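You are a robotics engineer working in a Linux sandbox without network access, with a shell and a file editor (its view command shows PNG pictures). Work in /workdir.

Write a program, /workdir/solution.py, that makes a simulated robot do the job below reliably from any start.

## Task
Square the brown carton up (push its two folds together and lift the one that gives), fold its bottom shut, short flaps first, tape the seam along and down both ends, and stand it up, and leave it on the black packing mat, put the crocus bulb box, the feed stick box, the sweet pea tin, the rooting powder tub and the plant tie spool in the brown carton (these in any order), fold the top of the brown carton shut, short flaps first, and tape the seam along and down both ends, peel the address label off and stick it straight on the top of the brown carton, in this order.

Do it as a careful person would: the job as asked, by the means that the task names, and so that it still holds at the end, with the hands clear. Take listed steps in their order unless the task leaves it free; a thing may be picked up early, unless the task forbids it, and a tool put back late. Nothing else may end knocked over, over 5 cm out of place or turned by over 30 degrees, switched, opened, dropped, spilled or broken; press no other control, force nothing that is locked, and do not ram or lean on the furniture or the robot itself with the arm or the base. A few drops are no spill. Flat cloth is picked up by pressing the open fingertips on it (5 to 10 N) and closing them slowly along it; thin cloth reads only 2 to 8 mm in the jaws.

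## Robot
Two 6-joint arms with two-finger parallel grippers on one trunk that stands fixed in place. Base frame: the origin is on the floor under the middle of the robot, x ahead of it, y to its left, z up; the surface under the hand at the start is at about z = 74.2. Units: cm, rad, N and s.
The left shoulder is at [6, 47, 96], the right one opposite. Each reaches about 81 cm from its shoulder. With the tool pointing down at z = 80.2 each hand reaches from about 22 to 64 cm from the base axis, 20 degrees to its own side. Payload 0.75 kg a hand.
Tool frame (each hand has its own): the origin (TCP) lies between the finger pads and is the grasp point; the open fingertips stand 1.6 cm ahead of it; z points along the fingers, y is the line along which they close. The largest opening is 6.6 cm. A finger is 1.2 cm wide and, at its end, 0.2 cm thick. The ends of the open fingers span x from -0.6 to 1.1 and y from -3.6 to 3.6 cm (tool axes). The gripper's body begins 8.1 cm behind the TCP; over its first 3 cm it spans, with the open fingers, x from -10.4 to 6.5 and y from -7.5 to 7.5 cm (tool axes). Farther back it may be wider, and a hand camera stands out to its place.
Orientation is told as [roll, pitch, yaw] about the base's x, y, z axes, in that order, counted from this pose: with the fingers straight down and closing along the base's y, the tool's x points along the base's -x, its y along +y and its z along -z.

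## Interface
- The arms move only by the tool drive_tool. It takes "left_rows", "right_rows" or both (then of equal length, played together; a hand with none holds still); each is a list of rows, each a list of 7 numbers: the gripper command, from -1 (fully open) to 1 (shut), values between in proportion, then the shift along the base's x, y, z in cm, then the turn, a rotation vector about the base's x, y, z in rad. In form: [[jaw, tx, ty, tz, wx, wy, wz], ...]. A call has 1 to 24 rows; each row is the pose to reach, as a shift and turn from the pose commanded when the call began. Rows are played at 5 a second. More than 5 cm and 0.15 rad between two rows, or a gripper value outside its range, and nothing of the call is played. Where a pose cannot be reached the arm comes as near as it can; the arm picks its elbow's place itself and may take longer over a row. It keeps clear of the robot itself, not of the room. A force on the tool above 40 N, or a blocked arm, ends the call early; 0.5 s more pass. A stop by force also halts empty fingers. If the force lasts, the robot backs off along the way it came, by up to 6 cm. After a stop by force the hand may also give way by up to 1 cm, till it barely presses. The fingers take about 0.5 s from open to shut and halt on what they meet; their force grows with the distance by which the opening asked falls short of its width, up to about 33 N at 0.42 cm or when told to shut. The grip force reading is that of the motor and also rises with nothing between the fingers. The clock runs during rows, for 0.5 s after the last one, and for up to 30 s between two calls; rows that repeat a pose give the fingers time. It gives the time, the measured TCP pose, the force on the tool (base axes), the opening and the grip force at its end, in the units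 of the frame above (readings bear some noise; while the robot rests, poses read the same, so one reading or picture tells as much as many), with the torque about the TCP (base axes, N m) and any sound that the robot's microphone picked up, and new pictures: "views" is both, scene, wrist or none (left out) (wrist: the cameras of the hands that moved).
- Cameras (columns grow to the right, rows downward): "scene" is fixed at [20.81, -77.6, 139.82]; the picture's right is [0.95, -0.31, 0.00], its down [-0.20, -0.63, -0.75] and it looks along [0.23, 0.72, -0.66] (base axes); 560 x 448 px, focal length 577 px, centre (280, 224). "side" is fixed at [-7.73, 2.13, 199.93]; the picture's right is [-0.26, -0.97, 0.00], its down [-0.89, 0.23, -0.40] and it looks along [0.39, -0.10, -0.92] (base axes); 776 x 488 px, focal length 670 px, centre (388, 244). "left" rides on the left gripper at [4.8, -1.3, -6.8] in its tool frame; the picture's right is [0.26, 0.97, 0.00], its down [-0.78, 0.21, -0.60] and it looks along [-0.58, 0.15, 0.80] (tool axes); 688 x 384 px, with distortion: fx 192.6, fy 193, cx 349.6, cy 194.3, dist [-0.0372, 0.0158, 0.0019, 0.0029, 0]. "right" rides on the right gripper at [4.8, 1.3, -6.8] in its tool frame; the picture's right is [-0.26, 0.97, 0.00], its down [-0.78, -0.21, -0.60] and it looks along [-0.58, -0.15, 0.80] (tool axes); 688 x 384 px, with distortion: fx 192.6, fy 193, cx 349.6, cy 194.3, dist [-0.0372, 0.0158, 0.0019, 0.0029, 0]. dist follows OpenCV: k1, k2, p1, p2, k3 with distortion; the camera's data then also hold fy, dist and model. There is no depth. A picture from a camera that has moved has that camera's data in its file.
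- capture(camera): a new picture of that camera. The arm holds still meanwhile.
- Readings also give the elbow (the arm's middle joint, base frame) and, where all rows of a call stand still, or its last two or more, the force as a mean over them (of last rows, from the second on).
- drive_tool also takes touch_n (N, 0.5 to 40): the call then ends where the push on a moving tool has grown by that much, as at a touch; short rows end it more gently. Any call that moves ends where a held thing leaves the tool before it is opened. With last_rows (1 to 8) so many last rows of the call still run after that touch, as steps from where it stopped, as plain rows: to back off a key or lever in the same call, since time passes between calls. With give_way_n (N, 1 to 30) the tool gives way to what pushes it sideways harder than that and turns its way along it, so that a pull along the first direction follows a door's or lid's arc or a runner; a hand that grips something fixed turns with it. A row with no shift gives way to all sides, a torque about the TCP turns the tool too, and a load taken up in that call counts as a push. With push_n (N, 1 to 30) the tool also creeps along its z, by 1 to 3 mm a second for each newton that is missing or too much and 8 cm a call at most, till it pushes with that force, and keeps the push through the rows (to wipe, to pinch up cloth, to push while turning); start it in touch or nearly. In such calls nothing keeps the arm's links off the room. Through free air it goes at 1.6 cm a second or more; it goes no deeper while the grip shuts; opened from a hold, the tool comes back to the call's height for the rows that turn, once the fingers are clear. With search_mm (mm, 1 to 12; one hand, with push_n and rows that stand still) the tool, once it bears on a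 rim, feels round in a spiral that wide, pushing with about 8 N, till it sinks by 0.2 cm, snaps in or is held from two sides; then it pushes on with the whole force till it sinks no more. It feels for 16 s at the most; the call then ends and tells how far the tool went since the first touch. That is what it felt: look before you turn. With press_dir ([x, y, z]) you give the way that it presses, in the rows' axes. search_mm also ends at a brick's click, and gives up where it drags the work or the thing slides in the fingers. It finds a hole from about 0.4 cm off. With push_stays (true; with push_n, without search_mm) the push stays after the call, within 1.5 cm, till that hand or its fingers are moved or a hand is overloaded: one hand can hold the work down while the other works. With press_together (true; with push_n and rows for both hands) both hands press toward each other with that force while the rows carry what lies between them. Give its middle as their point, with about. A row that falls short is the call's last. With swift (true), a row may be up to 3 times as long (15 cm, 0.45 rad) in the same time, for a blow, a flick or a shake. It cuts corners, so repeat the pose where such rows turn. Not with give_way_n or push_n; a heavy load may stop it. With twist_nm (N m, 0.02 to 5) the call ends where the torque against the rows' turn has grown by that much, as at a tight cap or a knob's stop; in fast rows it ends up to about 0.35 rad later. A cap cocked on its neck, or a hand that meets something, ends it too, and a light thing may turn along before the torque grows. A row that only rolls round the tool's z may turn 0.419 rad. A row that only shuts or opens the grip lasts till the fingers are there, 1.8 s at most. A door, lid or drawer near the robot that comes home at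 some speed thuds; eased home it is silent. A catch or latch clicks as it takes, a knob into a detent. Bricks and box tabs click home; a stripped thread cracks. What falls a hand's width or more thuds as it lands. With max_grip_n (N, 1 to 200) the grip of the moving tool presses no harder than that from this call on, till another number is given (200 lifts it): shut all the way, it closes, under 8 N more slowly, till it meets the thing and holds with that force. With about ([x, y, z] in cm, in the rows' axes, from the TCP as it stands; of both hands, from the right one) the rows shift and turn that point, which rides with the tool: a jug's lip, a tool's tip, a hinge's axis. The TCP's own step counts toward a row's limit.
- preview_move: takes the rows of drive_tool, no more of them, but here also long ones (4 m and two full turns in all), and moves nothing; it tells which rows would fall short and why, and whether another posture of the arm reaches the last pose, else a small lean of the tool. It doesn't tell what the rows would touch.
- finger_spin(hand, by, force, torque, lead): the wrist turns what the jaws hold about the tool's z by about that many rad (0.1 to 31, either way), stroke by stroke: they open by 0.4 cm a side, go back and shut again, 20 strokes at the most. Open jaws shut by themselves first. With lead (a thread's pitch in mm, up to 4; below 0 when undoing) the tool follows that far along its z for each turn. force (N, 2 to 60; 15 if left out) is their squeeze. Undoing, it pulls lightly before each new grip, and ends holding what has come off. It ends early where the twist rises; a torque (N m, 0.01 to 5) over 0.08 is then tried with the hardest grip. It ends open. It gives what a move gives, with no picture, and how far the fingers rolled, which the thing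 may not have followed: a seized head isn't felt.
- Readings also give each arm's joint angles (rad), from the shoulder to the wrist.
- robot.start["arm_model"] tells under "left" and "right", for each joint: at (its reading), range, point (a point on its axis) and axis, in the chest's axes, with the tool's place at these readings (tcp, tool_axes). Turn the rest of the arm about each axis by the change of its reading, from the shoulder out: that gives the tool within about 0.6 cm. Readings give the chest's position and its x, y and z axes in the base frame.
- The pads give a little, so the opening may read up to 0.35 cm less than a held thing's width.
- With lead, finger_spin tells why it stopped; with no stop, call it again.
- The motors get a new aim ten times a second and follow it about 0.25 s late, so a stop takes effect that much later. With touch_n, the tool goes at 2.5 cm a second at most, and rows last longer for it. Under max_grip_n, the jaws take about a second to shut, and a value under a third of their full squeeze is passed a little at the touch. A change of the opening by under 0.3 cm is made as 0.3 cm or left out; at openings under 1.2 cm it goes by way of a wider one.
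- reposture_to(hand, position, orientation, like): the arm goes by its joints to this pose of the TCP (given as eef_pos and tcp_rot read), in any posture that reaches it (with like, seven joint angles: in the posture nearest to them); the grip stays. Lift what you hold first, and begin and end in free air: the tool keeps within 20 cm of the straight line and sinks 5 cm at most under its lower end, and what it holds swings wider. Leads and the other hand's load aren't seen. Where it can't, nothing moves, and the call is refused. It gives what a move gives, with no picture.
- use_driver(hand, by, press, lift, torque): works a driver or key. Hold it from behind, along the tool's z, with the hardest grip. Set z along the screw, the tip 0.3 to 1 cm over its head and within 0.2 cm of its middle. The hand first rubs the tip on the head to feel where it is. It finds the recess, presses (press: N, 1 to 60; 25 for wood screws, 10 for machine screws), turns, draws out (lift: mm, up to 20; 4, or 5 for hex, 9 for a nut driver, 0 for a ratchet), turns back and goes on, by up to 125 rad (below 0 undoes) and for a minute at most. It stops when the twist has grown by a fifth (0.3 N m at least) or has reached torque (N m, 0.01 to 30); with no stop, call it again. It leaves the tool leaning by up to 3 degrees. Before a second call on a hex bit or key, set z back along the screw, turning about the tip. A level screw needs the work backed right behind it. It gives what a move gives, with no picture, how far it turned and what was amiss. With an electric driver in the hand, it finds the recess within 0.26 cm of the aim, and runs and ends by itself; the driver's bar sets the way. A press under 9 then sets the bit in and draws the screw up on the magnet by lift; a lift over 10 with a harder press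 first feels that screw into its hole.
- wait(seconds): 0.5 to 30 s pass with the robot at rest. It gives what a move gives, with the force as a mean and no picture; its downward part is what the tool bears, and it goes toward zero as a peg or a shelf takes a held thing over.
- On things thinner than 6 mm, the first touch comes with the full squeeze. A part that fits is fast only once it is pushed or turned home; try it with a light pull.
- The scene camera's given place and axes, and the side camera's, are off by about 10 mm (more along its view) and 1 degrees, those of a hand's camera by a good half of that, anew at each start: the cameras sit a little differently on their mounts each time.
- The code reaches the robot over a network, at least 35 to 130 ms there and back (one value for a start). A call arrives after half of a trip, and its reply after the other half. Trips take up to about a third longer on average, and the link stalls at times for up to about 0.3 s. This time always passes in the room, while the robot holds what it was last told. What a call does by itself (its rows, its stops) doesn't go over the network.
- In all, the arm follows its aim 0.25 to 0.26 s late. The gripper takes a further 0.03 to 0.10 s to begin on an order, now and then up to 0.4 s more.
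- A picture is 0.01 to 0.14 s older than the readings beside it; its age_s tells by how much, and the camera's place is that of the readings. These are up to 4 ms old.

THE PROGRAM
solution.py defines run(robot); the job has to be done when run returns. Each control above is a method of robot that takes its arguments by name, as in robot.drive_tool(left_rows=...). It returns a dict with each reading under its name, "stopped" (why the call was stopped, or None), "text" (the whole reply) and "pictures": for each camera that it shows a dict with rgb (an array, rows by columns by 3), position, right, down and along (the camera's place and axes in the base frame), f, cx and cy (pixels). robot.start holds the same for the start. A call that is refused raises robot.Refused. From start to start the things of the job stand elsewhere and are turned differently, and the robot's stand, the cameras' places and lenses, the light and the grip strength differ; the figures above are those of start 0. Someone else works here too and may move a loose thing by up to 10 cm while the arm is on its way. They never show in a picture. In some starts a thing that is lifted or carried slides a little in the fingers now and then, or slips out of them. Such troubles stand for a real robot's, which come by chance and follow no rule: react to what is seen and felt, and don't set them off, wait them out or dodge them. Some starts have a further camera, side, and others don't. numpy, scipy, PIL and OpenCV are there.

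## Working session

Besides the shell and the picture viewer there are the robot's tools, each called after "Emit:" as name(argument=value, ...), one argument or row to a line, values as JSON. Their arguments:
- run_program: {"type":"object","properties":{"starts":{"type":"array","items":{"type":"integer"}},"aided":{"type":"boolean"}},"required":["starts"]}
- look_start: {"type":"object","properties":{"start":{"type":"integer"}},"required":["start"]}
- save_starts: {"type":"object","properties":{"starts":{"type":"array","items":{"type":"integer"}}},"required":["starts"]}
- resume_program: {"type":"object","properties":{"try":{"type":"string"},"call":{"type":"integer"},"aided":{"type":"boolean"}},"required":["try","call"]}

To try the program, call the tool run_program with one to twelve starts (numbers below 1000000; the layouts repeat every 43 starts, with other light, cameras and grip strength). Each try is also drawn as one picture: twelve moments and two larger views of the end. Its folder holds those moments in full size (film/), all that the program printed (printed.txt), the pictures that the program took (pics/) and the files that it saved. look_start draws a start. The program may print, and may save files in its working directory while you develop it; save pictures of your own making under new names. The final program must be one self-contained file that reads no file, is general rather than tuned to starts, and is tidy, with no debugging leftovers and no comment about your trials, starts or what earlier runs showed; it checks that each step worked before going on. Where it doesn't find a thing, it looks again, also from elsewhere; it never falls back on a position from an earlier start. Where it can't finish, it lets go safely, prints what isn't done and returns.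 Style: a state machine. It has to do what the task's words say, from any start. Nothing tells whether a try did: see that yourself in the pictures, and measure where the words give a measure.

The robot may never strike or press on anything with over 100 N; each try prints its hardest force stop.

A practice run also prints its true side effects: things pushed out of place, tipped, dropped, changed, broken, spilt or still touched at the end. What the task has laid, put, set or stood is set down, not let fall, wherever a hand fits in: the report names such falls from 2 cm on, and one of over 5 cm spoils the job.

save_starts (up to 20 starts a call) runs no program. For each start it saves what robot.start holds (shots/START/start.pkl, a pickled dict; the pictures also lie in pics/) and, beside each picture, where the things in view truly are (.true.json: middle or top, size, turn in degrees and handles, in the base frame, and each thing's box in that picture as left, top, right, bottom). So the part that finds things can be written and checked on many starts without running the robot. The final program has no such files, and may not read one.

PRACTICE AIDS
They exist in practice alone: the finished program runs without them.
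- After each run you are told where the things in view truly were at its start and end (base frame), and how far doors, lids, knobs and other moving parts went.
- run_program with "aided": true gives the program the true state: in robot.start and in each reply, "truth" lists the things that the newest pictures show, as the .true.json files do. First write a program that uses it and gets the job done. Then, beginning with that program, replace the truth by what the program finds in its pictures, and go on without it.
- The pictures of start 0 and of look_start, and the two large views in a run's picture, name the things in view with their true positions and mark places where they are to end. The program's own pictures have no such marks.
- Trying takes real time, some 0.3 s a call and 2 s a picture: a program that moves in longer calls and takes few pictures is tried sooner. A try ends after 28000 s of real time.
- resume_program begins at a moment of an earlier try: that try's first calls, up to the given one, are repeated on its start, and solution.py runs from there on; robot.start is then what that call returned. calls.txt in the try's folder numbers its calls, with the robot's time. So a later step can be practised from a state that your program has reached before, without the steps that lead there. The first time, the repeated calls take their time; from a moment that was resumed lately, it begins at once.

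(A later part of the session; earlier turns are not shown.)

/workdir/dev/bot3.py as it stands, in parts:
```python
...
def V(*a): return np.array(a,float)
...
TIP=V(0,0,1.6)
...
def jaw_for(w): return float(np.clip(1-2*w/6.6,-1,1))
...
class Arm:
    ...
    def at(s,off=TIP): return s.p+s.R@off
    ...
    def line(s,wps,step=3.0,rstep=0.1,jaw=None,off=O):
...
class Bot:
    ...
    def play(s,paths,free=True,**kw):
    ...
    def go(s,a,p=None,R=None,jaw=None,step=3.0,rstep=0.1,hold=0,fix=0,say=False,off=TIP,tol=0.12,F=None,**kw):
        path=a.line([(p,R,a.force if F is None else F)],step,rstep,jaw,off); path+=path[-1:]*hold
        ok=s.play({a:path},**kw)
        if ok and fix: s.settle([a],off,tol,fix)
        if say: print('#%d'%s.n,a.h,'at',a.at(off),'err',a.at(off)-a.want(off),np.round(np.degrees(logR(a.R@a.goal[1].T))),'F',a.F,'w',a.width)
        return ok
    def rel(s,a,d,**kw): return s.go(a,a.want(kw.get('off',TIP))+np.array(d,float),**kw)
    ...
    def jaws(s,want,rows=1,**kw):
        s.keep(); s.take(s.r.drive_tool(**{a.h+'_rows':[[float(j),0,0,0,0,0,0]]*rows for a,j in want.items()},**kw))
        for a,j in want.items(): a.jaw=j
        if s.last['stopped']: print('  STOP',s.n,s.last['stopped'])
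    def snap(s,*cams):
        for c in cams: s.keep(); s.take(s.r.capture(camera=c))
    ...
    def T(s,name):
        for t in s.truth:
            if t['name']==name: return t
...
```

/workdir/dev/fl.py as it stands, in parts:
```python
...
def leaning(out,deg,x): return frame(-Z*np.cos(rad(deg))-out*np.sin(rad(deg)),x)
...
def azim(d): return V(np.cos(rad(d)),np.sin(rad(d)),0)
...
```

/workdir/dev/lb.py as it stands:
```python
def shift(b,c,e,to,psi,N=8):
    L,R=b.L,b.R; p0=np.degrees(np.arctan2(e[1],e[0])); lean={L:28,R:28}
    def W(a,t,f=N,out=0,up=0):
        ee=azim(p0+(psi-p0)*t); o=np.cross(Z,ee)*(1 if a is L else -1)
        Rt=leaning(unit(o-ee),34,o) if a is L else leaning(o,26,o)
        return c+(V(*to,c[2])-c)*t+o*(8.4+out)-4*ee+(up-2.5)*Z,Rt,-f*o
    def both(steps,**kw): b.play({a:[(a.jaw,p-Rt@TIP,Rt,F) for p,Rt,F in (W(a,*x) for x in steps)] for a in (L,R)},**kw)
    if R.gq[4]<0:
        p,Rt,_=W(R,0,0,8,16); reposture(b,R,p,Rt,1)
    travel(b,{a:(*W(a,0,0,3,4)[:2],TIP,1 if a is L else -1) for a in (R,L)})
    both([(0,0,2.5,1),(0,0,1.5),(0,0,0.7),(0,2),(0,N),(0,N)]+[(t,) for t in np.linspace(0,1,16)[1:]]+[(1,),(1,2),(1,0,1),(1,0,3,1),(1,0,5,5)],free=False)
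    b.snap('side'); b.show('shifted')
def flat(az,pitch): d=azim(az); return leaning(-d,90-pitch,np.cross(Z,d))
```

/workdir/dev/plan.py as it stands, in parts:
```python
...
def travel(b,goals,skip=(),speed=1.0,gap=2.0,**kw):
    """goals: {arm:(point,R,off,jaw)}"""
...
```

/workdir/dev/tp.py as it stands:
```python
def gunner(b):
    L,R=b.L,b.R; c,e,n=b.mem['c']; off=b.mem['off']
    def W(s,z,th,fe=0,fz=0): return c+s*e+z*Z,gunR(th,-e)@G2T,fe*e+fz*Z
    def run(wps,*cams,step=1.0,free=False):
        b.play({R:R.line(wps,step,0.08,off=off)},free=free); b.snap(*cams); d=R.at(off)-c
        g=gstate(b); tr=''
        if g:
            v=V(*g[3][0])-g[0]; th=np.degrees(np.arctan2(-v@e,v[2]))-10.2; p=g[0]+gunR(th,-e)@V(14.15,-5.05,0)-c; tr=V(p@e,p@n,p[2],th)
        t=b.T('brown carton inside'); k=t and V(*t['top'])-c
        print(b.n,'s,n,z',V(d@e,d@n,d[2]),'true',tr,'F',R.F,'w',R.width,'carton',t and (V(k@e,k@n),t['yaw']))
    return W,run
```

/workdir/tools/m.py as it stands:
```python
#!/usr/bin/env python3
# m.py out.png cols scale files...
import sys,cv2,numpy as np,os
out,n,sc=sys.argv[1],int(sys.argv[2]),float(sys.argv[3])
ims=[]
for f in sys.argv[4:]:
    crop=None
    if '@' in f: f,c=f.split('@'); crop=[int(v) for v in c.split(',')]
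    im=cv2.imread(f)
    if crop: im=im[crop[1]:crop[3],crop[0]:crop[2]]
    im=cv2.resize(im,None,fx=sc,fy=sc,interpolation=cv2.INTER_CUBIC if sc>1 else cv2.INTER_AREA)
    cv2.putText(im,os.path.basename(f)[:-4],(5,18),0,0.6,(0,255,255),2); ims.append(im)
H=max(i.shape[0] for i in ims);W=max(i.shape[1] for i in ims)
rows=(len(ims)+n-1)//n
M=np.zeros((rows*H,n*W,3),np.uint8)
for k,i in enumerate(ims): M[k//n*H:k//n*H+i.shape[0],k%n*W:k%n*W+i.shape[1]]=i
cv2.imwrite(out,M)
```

View /workdir/tmp/a.png

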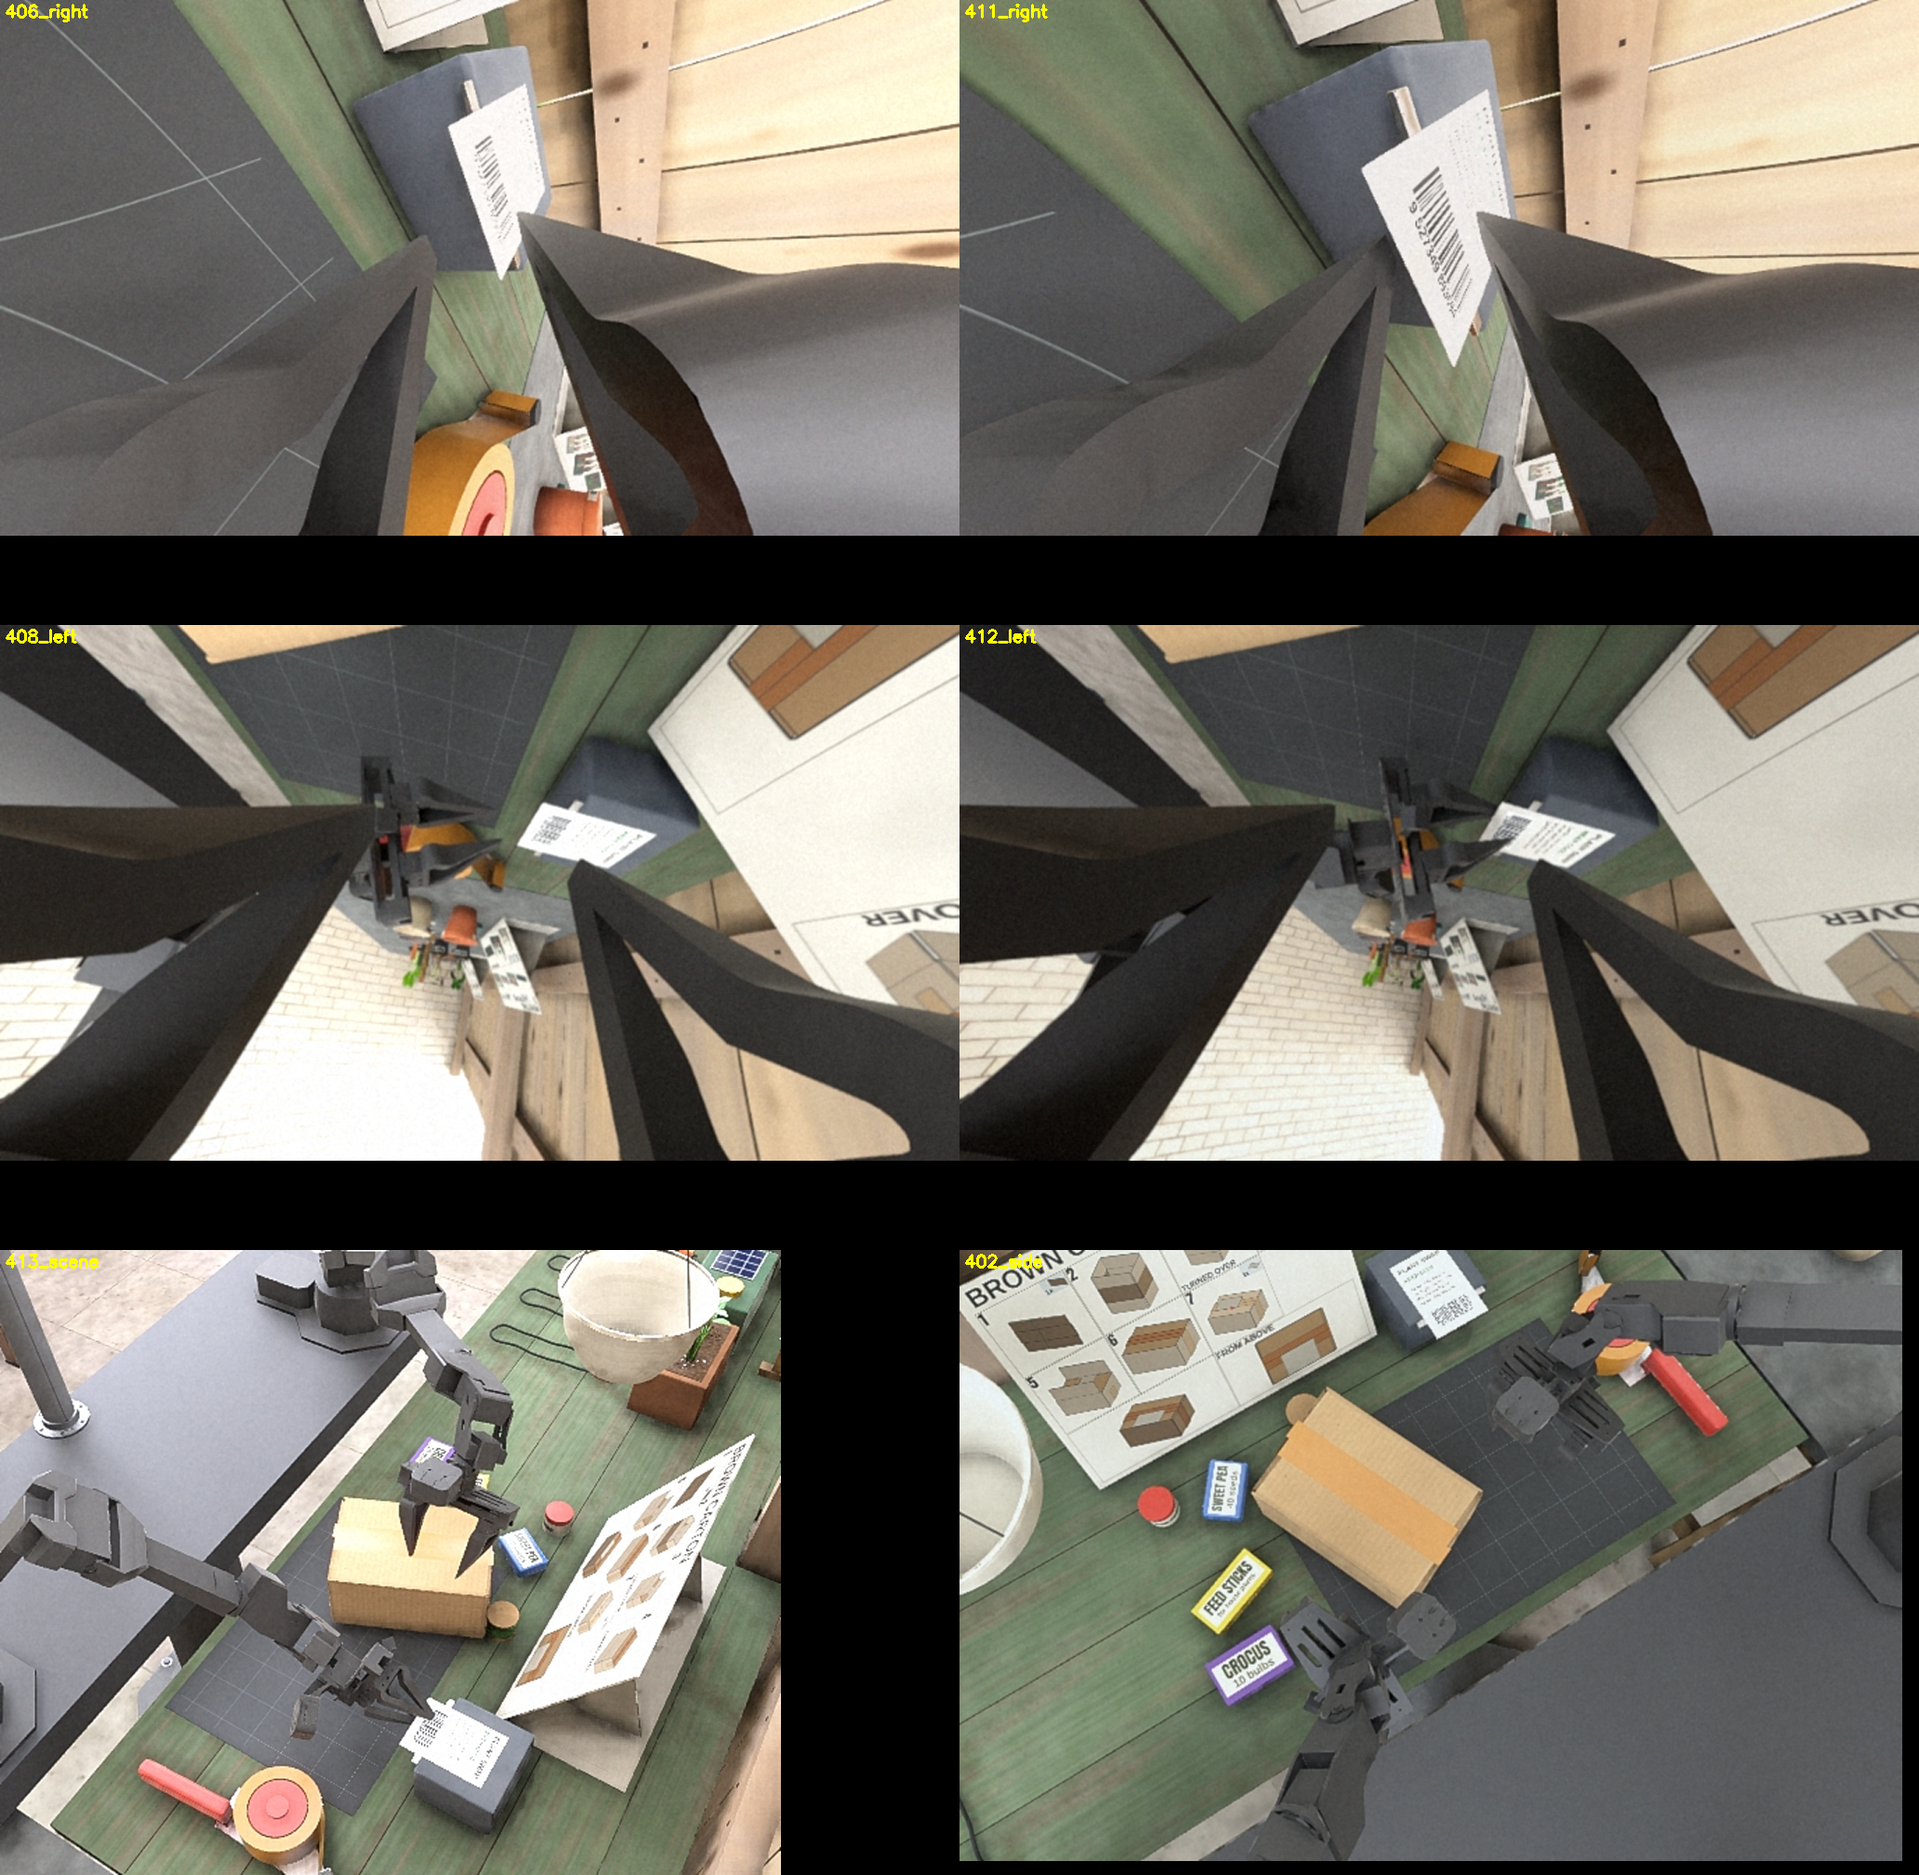

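```bash
cd /workdir && cat > dev/e48.py <<'E'
def main(b):
    L,R=b.L,b.R
    def see(tag):
        b.snap('right','left','scene'); t=b.T('address label'); print(b.n,tag,R.at(),R.F,R.width,t and (t['centre'],t['yaw'],t['tilt'],t['foot_top_z']))
    b.rel(R,V(0.4,0,0.1),step=1,fix=1)
    b.jaws({R:1},2); see('shut')
    b.rel(R,V(-1,0,1),step=0.5,free=False); see('1')
    b.rel(R,V(-2,0,2),step=0.5,free=False); see('3')
    b.rel(R,V(-3,0,3),step=1,free=False); see('6')
    b.rel(R,V(-4,0,3),step=1,free=False); see('10')
E
./mk -r 077 350 dev/sq.py dev/fl.py dev/gun.py dev/tp.py dev/ov.py dev/lb.py dev/e48.py && python3 tools/dry.py
```

```text
ok t=9
```

Emit:
resume_program(
  try="077_start21",
  call=350,
  aided=true,
)

```text
start 21: the program ran to its end; ended at 610 s after 22 calls; force stops 0; side effects: sw label is still touched; picture: runs/078_start21/film.png
truly, at the start (base frame, cm): brown carton middle [38.5, 0.5, 74.4], turned -90.0 degrees; black packing mat top [38.5, -7.0, 74.2], turned 90.0 degrees; crocus bulb box middle [33.4, 27.2, 76.0], turned -89.0 degrees; brown carton inside top [34.0, 0.5, 82.0], turned -90.0 degrees; feed stick box middle [42.5, 24.8, 75.2], turned -70.0 degrees; sweet pea tin middle [54.4, 19.2, 75.1], turned -37.0 degrees; rooting powder tub middle [56.6, 27.4, 76.0], turned -85.0 degrees; plant tie spool middle [56.5, 3.4, 76.0], turned 29.0 degrees; address label middle [61.5, -17.0, 81.5], turned -90.0 degrees; hanging planter middle [57.0, 41.0, 121.1], turned 90.0 degrees; brown carton front bottom flap middle [29.6, 0.5, 74.4], turned to 0.0 degrees (shut 90.0, open 0.0); brown carton back bottom flap middle [29.6, -14.5, 75.3], turned to 0.0 degrees (shut 90.0, open 0.0); brown carton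 left wall middle [38.5, 4.0, 75.0], turned to 2.0 degrees (shut 90.0, open 0.0); brown carton left bottom flap middle [30.0, 4.0, 75.0], turned to 0.0 degrees (shut 90.0, open 0.0); brown carton back wall middle [38.5, -14.5, 75.3], turned to 178.0 degrees (shut 90.0, open 0.0); brown carton left top flap middle [47.0, 4.0, 75.0], turned to 0.0 degrees (shut 90.0, open 0.0)
truly, at the end (base frame, cm): brown carton middle [45.8, -1.6, 79.7], turned -157.0 degrees; crocus bulb box middle [33.4, 27.2, 76.0], turned -89.0 degrees; brown carton inside top [42.9, 5.4, 75.1], turned -157.0 degrees; feed stick box middle [42.5, 24.8, 75.2], turned -70.0 degrees; sweet pea tin middle [54.4, 19.2, 75.1], turned -37.0 degrees; rooting powder tub middle [56.6, 27.4, 76.0], turned -85.0 degrees; plant tie spool middle [57.5, 5.5, 76.0], turned 1.0 degrees; address label middle [50.6, -17.1, 88.0], turned -90.0 degrees; brown carton front top flap middle [44.3, 1.9, 84.7], turned to 90.2 degrees (shut 90.0, open 0.0); brown carton left top flap middle [49.4, 8.1, 84.2], turned to 90.0 degrees (shut 90.0, open 0.0); brown carton back top flap middle [40.8, 8.8, 84.5], turned to 90.3 degrees (shut 90.0, open 0.0); brown carton right top flap middle [35.7, 2.6, 84.2], turned to 90.0 degrees (shut 90.0, open 0.0); brown carton left wall middle [52.9, 9.7, 79.6], turned to 87.9 degrees (shut 90.0, open 0.0); label feeder middle [64.1, -17.0, 77.7], turned -90.0 degrees; red tape gun middle [43.1, -35.9, 76.9], turned 4.0 degrees; brown carton back wall middle [39.4, 12.3, 79.4], turned to 92.1 degrees (shut 90.0, open 0.0)
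truly, parts that move: brown carton front bottom flap turns from 90 (shut) to 0 (open) degrees: 0 at the start, 0 to 89.1 on the way, 89.1 at the end; brown carton back bottom flap turns from 90 (shut) to 0 (open) degrees: 0 at the start, 0 to 0 on the way, 0 at the end; brown carton left wall turns from 90 (shut) to 0 (open) degrees: 2 at the start, 2 to 87.9 on the way, 87.9 at the end; brown carton left bottom flap turns from 90 (shut) to 0 (open) degrees: 0 at the start, 0 to 0 on the way, 0 at the end; brown carton back wall turns from 90 (shut) to 0 (open) degrees: 178 at the start, 92.1 to 178 on the way, 92.1 at the end; brown carton left top flap turns from 90 (shut) to 0 (open) degrees: 0 at the start, 0 to 90 on the way, 90 at the end; brown carton right top flap turns from 90 (shut) to 0 (open) degrees: 90 at the start, 90 to 90 on the way, 90 at the end; brown carton right wall turns from 90 (shut) to 0 (open) degrees: 87.9 at the start, 87.9 to 87.9 on the way, 87.9 at the end
356 shut [ 58.33 -17.08  81.69] [-6.7 -3.3  5.3] 0.02 ([61.6, -17.0, 82.3], -90.0, 0, [81.5, 83.1])
360 1 [ 57.37 -17.4   81.88] [ 9.8  5.6 -5.2] 0.02 ([60.5, -17.3, 82.3], -90.0, 1, [81.5, 83.0])
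364 3 [ 55.02 -17.16  83.52] [ 5.   4.2 -5.4] 0.02 ([58.2, -17.2, 83.2], -90.0, 17, [81.5, 84.9])
368 6 [ 52.1  -17.11  86.57] [ 5.1  4.  -4.6] 0.02 ([54.6, -17.1, 84.8], -90.0, 36, [81.6, 87.9])
372 10 [ 48.1  -17.03  89.78] [ 4.3  5.1 -4.5] 0.02 ([50.6, -17.1, 88.0], -90.0, 36, [84.9, 91.1])
```

```bash
cd /workdir && P=runs/078_start21/pics; A=""; for f in $(ls $P/*right.png); do A="$A $f@220,20,500,300"; done; for f in $(ls $P/*left.png); do A="$A $f@250,60,530,340"; done;  for f in $(ls $P/*scene.png); do A="$A $f@160,170,440,448"; done; python3 tools/m.py tmp/a.png 5 1.4 $A
```

```text
(no output)
```

View /workdir/tmp/a.png

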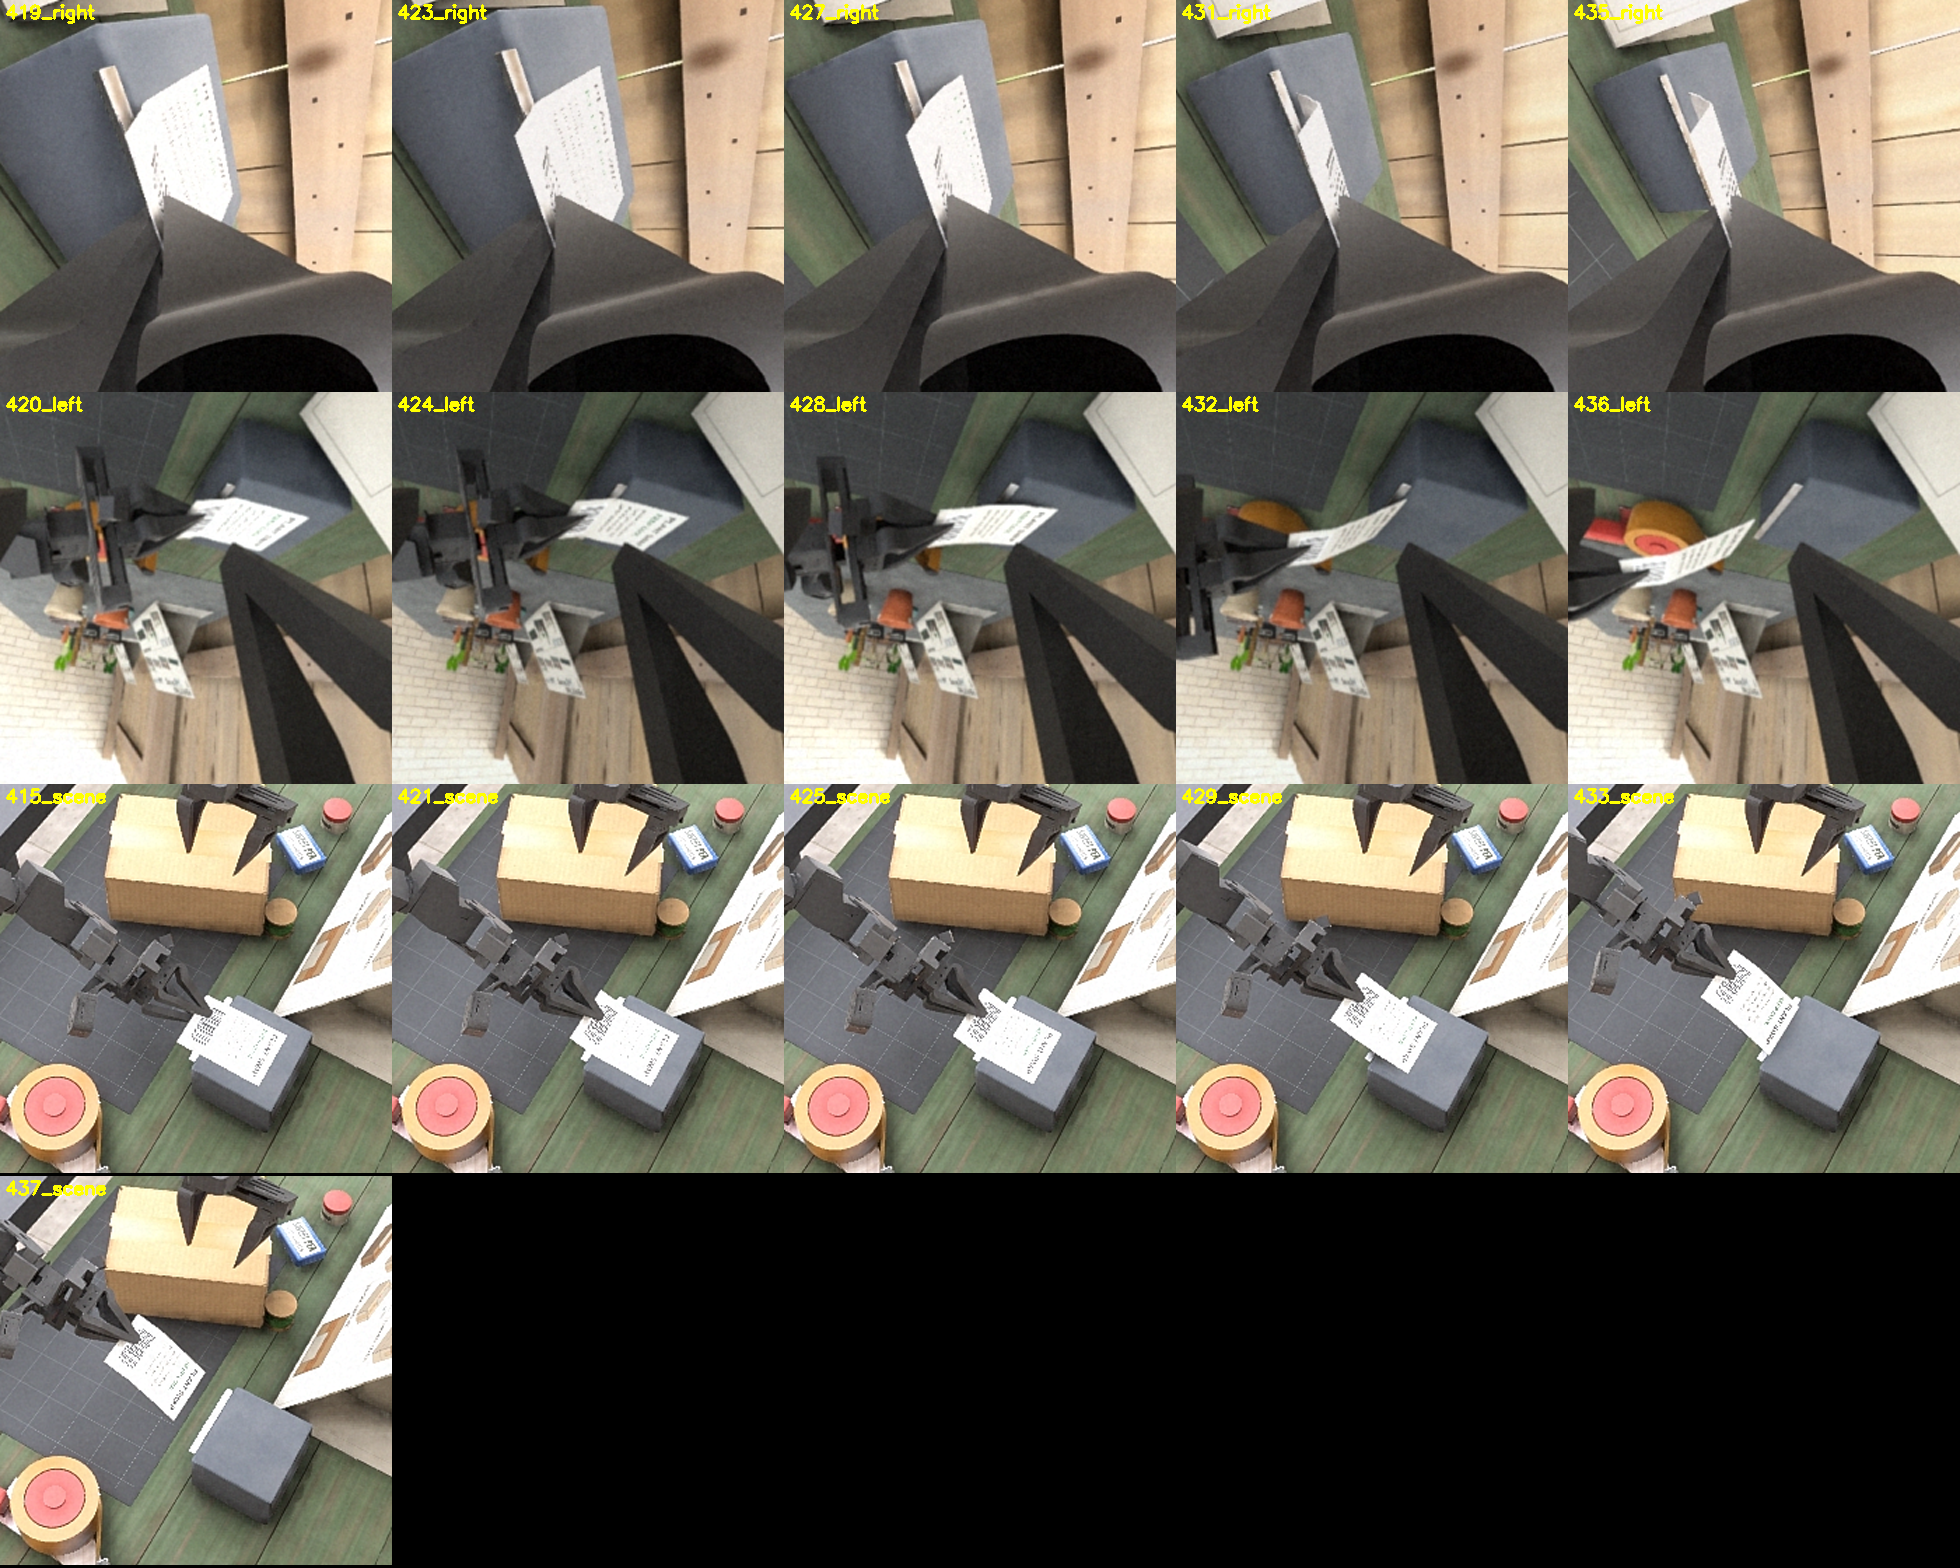

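```bash
cd /workdir && cat > dev/e49.py <<'E'
def main(b):
    L,R=b.L,b.R
    c,e,n=b.mem['c']; az=np.degrees(np.arctan2(e[1],e[0])); top=c+0.4*Z-2*n
    def see(tag):
        b.snap('right','left','scene'); t=b.T('address label'); k=t and V(*t['centre'])-c; d=R.at()-c; print(b.n,tag,V(d@e,d@n,d[2]),R.width,t and (V(k@e,k@n,k[2]),t['yaw']+90-az,t['tilt'],t['foot_top_z']))
    Rt=flat(az,22); Rl=leaning(azim(100),30,-azim(100))
    travel(b,{L:(top+3*e+8*n+8*Z,Rl,TIP,1)})
    b.rel(R,4*Z); b.go(R,top-1.5*e+8*Z,Rt,fix=1); see('over')
    b.go(R,top-1.5*e+5*Z,step=1); see('5')
    b.go(R,top-2.6*e+3*Z,step=1); see('3')
    b.go(R,top-3.4*e+1.2*Z,step=1); see('1')
    b.go(L,top+3*e+2*Z); b.go(L,top+3*e,F=-8*Z,step=1,free=False); see('pin')
    b.jaws({R:jaw_for(1.3)},2); see('open')
    b.rel(R,-2*e,step=0.5); see('out2')
    b.rel(R,-3*e,step=1); see('out5')
    b.rel(R,-4*e+4*Z)
    b.play({L:L.line([(top+5.2*e,None),(top-5.4*e,None)],1.5,off=TIP)},free=False); b.go(L,top+6*Z+4*n,F=O); see('wiped'); b.snap('side')
E
./mk -r 078 372 dev/sq.py dev/fl.py dev/gun.py dev/tp.py dev/ov.py dev/lb.py dev/e49.py && python3 tools/dry.py
```

```text
ok t=25
```

Emit:
resume_program(
  try="078_start21",
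  call=372,
  aided=true,
)

```text
start 21: the program ran to its end; ended at 641 s after 44 calls; force stops 0; side effects: none; picture: runs/079_start21/film.png
truly, at the start (base frame, cm): brown carton middle [38.5, 0.5, 74.4], turned -90.0 degrees; black packing mat top [38.5, -7.0, 74.2], turned 90.0 degrees; crocus bulb box middle [33.4, 27.2, 76.0], turned -89.0 degrees; brown carton inside top [34.0, 0.5, 82.0], turned -90.0 degrees; feed stick box middle [42.5, 24.8, 75.2], turned -70.0 degrees; sweet pea tin middle [54.4, 19.2, 75.1], turned -37.0 degrees; rooting powder tub middle [56.6, 27.4, 76.0], turned -85.0 degrees; plant tie spool middle [56.5, 3.4, 76.0], turned 29.0 degrees; address label middle [61.5, -17.0, 81.5], turned -90.0 degrees; hanging planter middle [57.0, 41.0, 121.1], turned 90.0 degrees; brown carton front bottom flap middle [29.6, 0.5, 74.4], turned to 0.0 degrees (shut 90.0, open 0.0); brown carton back bottom flap middle [29.6, -14.5, 75.3], turned to 0.0 degrees (shut 90.0, open 0.0); brown carton left wall middle [38.5, 4.0, 75.0], turned to 2.0 degrees (shut 90.0, open 0.0); brown carton left bottom flap middle [30.0, 4.0, 75.0], turned to 0.0 degrees (shut 90.0, open 0.0); brown carton back wall middle [38.5, -14.5, 75.3], turned to 178.0 degrees (shut 90.0, open 0.0); brown carton left top flap middle [47.0, 4.0, 75.0], turned to 0.0 degrees (shut 90.0, open 0.0)
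truly, at the end (base frame, cm): brown carton middle [39.0, -4.3, 79.4], turned -157.0 degrees; black packing mat top [38.5, -7.0, 74.2], turned 90.0 degrees; crocus bulb box middle [33.4, 27.2, 76.0], turned -89.0 degrees; feed stick box middle [42.5, 24.8, 75.2], turned -70.0 degrees; sweet pea tin middle [54.4, 19.2, 75.1], turned -37.0 degrees; rooting powder tub middle [56.6, 27.4, 76.0], turned -85.0 degrees; plant tie spool middle [57.9, 5.6, 76.0], turned 4.0 degrees; address label middle [36.5, 0.8, 84.8], turned -68.0 degrees; brown carton right top flap middle [29.0, -0.2, 84.2], turned to 90.0 degrees (shut 90.0, open 0.0); brown carton left top flap middle [42.7, 5.3, 84.2], turned to 90.0 degrees (shut 90.0, open 0.0); brown carton front top flap middle [37.6, -0.9, 84.5], turned to 90.3 degrees (shut 90.0, open 0.0); brown carton back top flap middle [34.1, 6.0, 84.7], turned to 90.1 degrees (shut 90.0, open 0.0); brown carton right wall middle [25.5, -1.7, 79.6], turned to 87.9 degrees (shut 90.0, open 0.0); brown carton left wall middle [46.1, 7.0, 79.6], turned to 87.9 degrees (shut 90.0, open 0.0); brown carton back wall middle [32.6, 9.6, 79.7], turned to 92.1 degrees (shut 90.0, open 0.0); leaflet middle [72.9, 12.0, 87.3], turned -90.0 degrees
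truly, parts that move: brown carton front bottom flap turns from 90 (shut) to 0 (open) degrees: 0 at the start, 0 to 0 on the way, 0 at the end; brown carton back bottom flap turns from 90 (shut) to 0 (open) degrees: 0 at the start, 0 to 89.1 on the way, 89.1 at the end; brown carton left wall turns from 90 (shut) to 0 (open) degrees: 2 at the start, 2 to 87.9 on the way, 87.9 at the end; brown carton left bottom flap turns from 90 (shut) to 0 (open) degrees: 0 at the start, 0 to 0 on the way, 0 at the end; brown carton back wall turns from 90 (shut) to 0 (open) degrees: 178 at the start, 92.1 to 178 on the way, 92.1 at the end; brown carton left top flap turns from 90 (shut) to 0 (open) degrees: 0 at the start, 0 to 90 on the way, 90 at the end; brown carton front top flap turns from 90 (shut) to 0 (open) degrees: 90.2 at the start, 90.2 to 90.3 on the way, 90.3 at the end; brown carton back top flap turns from 90 (shut) to 0 (open) degrees: 90.3 at the start, 90.1 to 90.3 on the way, 90.1 at the end
380 over [-1.54 -1.78  8.39] 0.02 (array([ 1.06, -1.86,  6.5 ]), np.float64(0.0), 36, [88.0, 94.3])
384 5 [-1.35 -2.43  5.38] 0.02 (array([ 1.23, -2.48,  3.5 ]), np.float64(-1.0), 36, [85.0, 91.3])
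388 3 [-2.63 -1.92  3.4 ] 0.02 (array([ 0.43, -1.81,  2.5 ]), np.float64(0.0), 24, [84.8, 89.4])
392 1 [-3.39 -2.01  1.57] 0.02 (array([-0.06, -1.93,  1.5 ]), np.float64(0.0), 13, [84.8, 87.5])
397 pin [-3.4  -2.16  1.48] 0.02 (array([-0.14, -2.11,  1.5 ]), np.float64(-1.0), 18, [84.7, 87.5])
401 open [-3.43 -2.11  1.32] 1.31 (array([-0.27, -2.17,  1.  ]), np.float64(0.0), 13, [84.7, 86.5])
405 out2 [-5.54 -2.13  0.76] 1.31 (array([-0.27, -2.17,  0.9 ]), np.float64(0.0), 14, [84.7, 86.3])
409 out5 [-8.37 -1.95  1.53] 1.31 (array([-0.27, -2.17,  0.9 ]), np.float64(0.0), 13, [84.7, 86.3])
415 wiped [-12.49  -1.98   5.61] 1.31 (array([-7.69, -1.73,  0.2 ]), np.float64(-1.0), 1, [84.7, 84.9])
```

```bash
cd /workdir && P=runs/079_start21/pics; A=""; for f in $(ls $P/*scene.png | tail -9); do A="$A $f@200,120,400,320"; done; python3 tools/m.py tmp/a.png 5 2 $A $(ls $P/*side.png | tail -1)@330,150,530,350;  A=""; for f in $(ls $P/*left.png); do A="$A $f@120,0,560,384"; done; python3 tools/m.py tmp/b.png 5 0.9 $A
```

```text
(no output)
```

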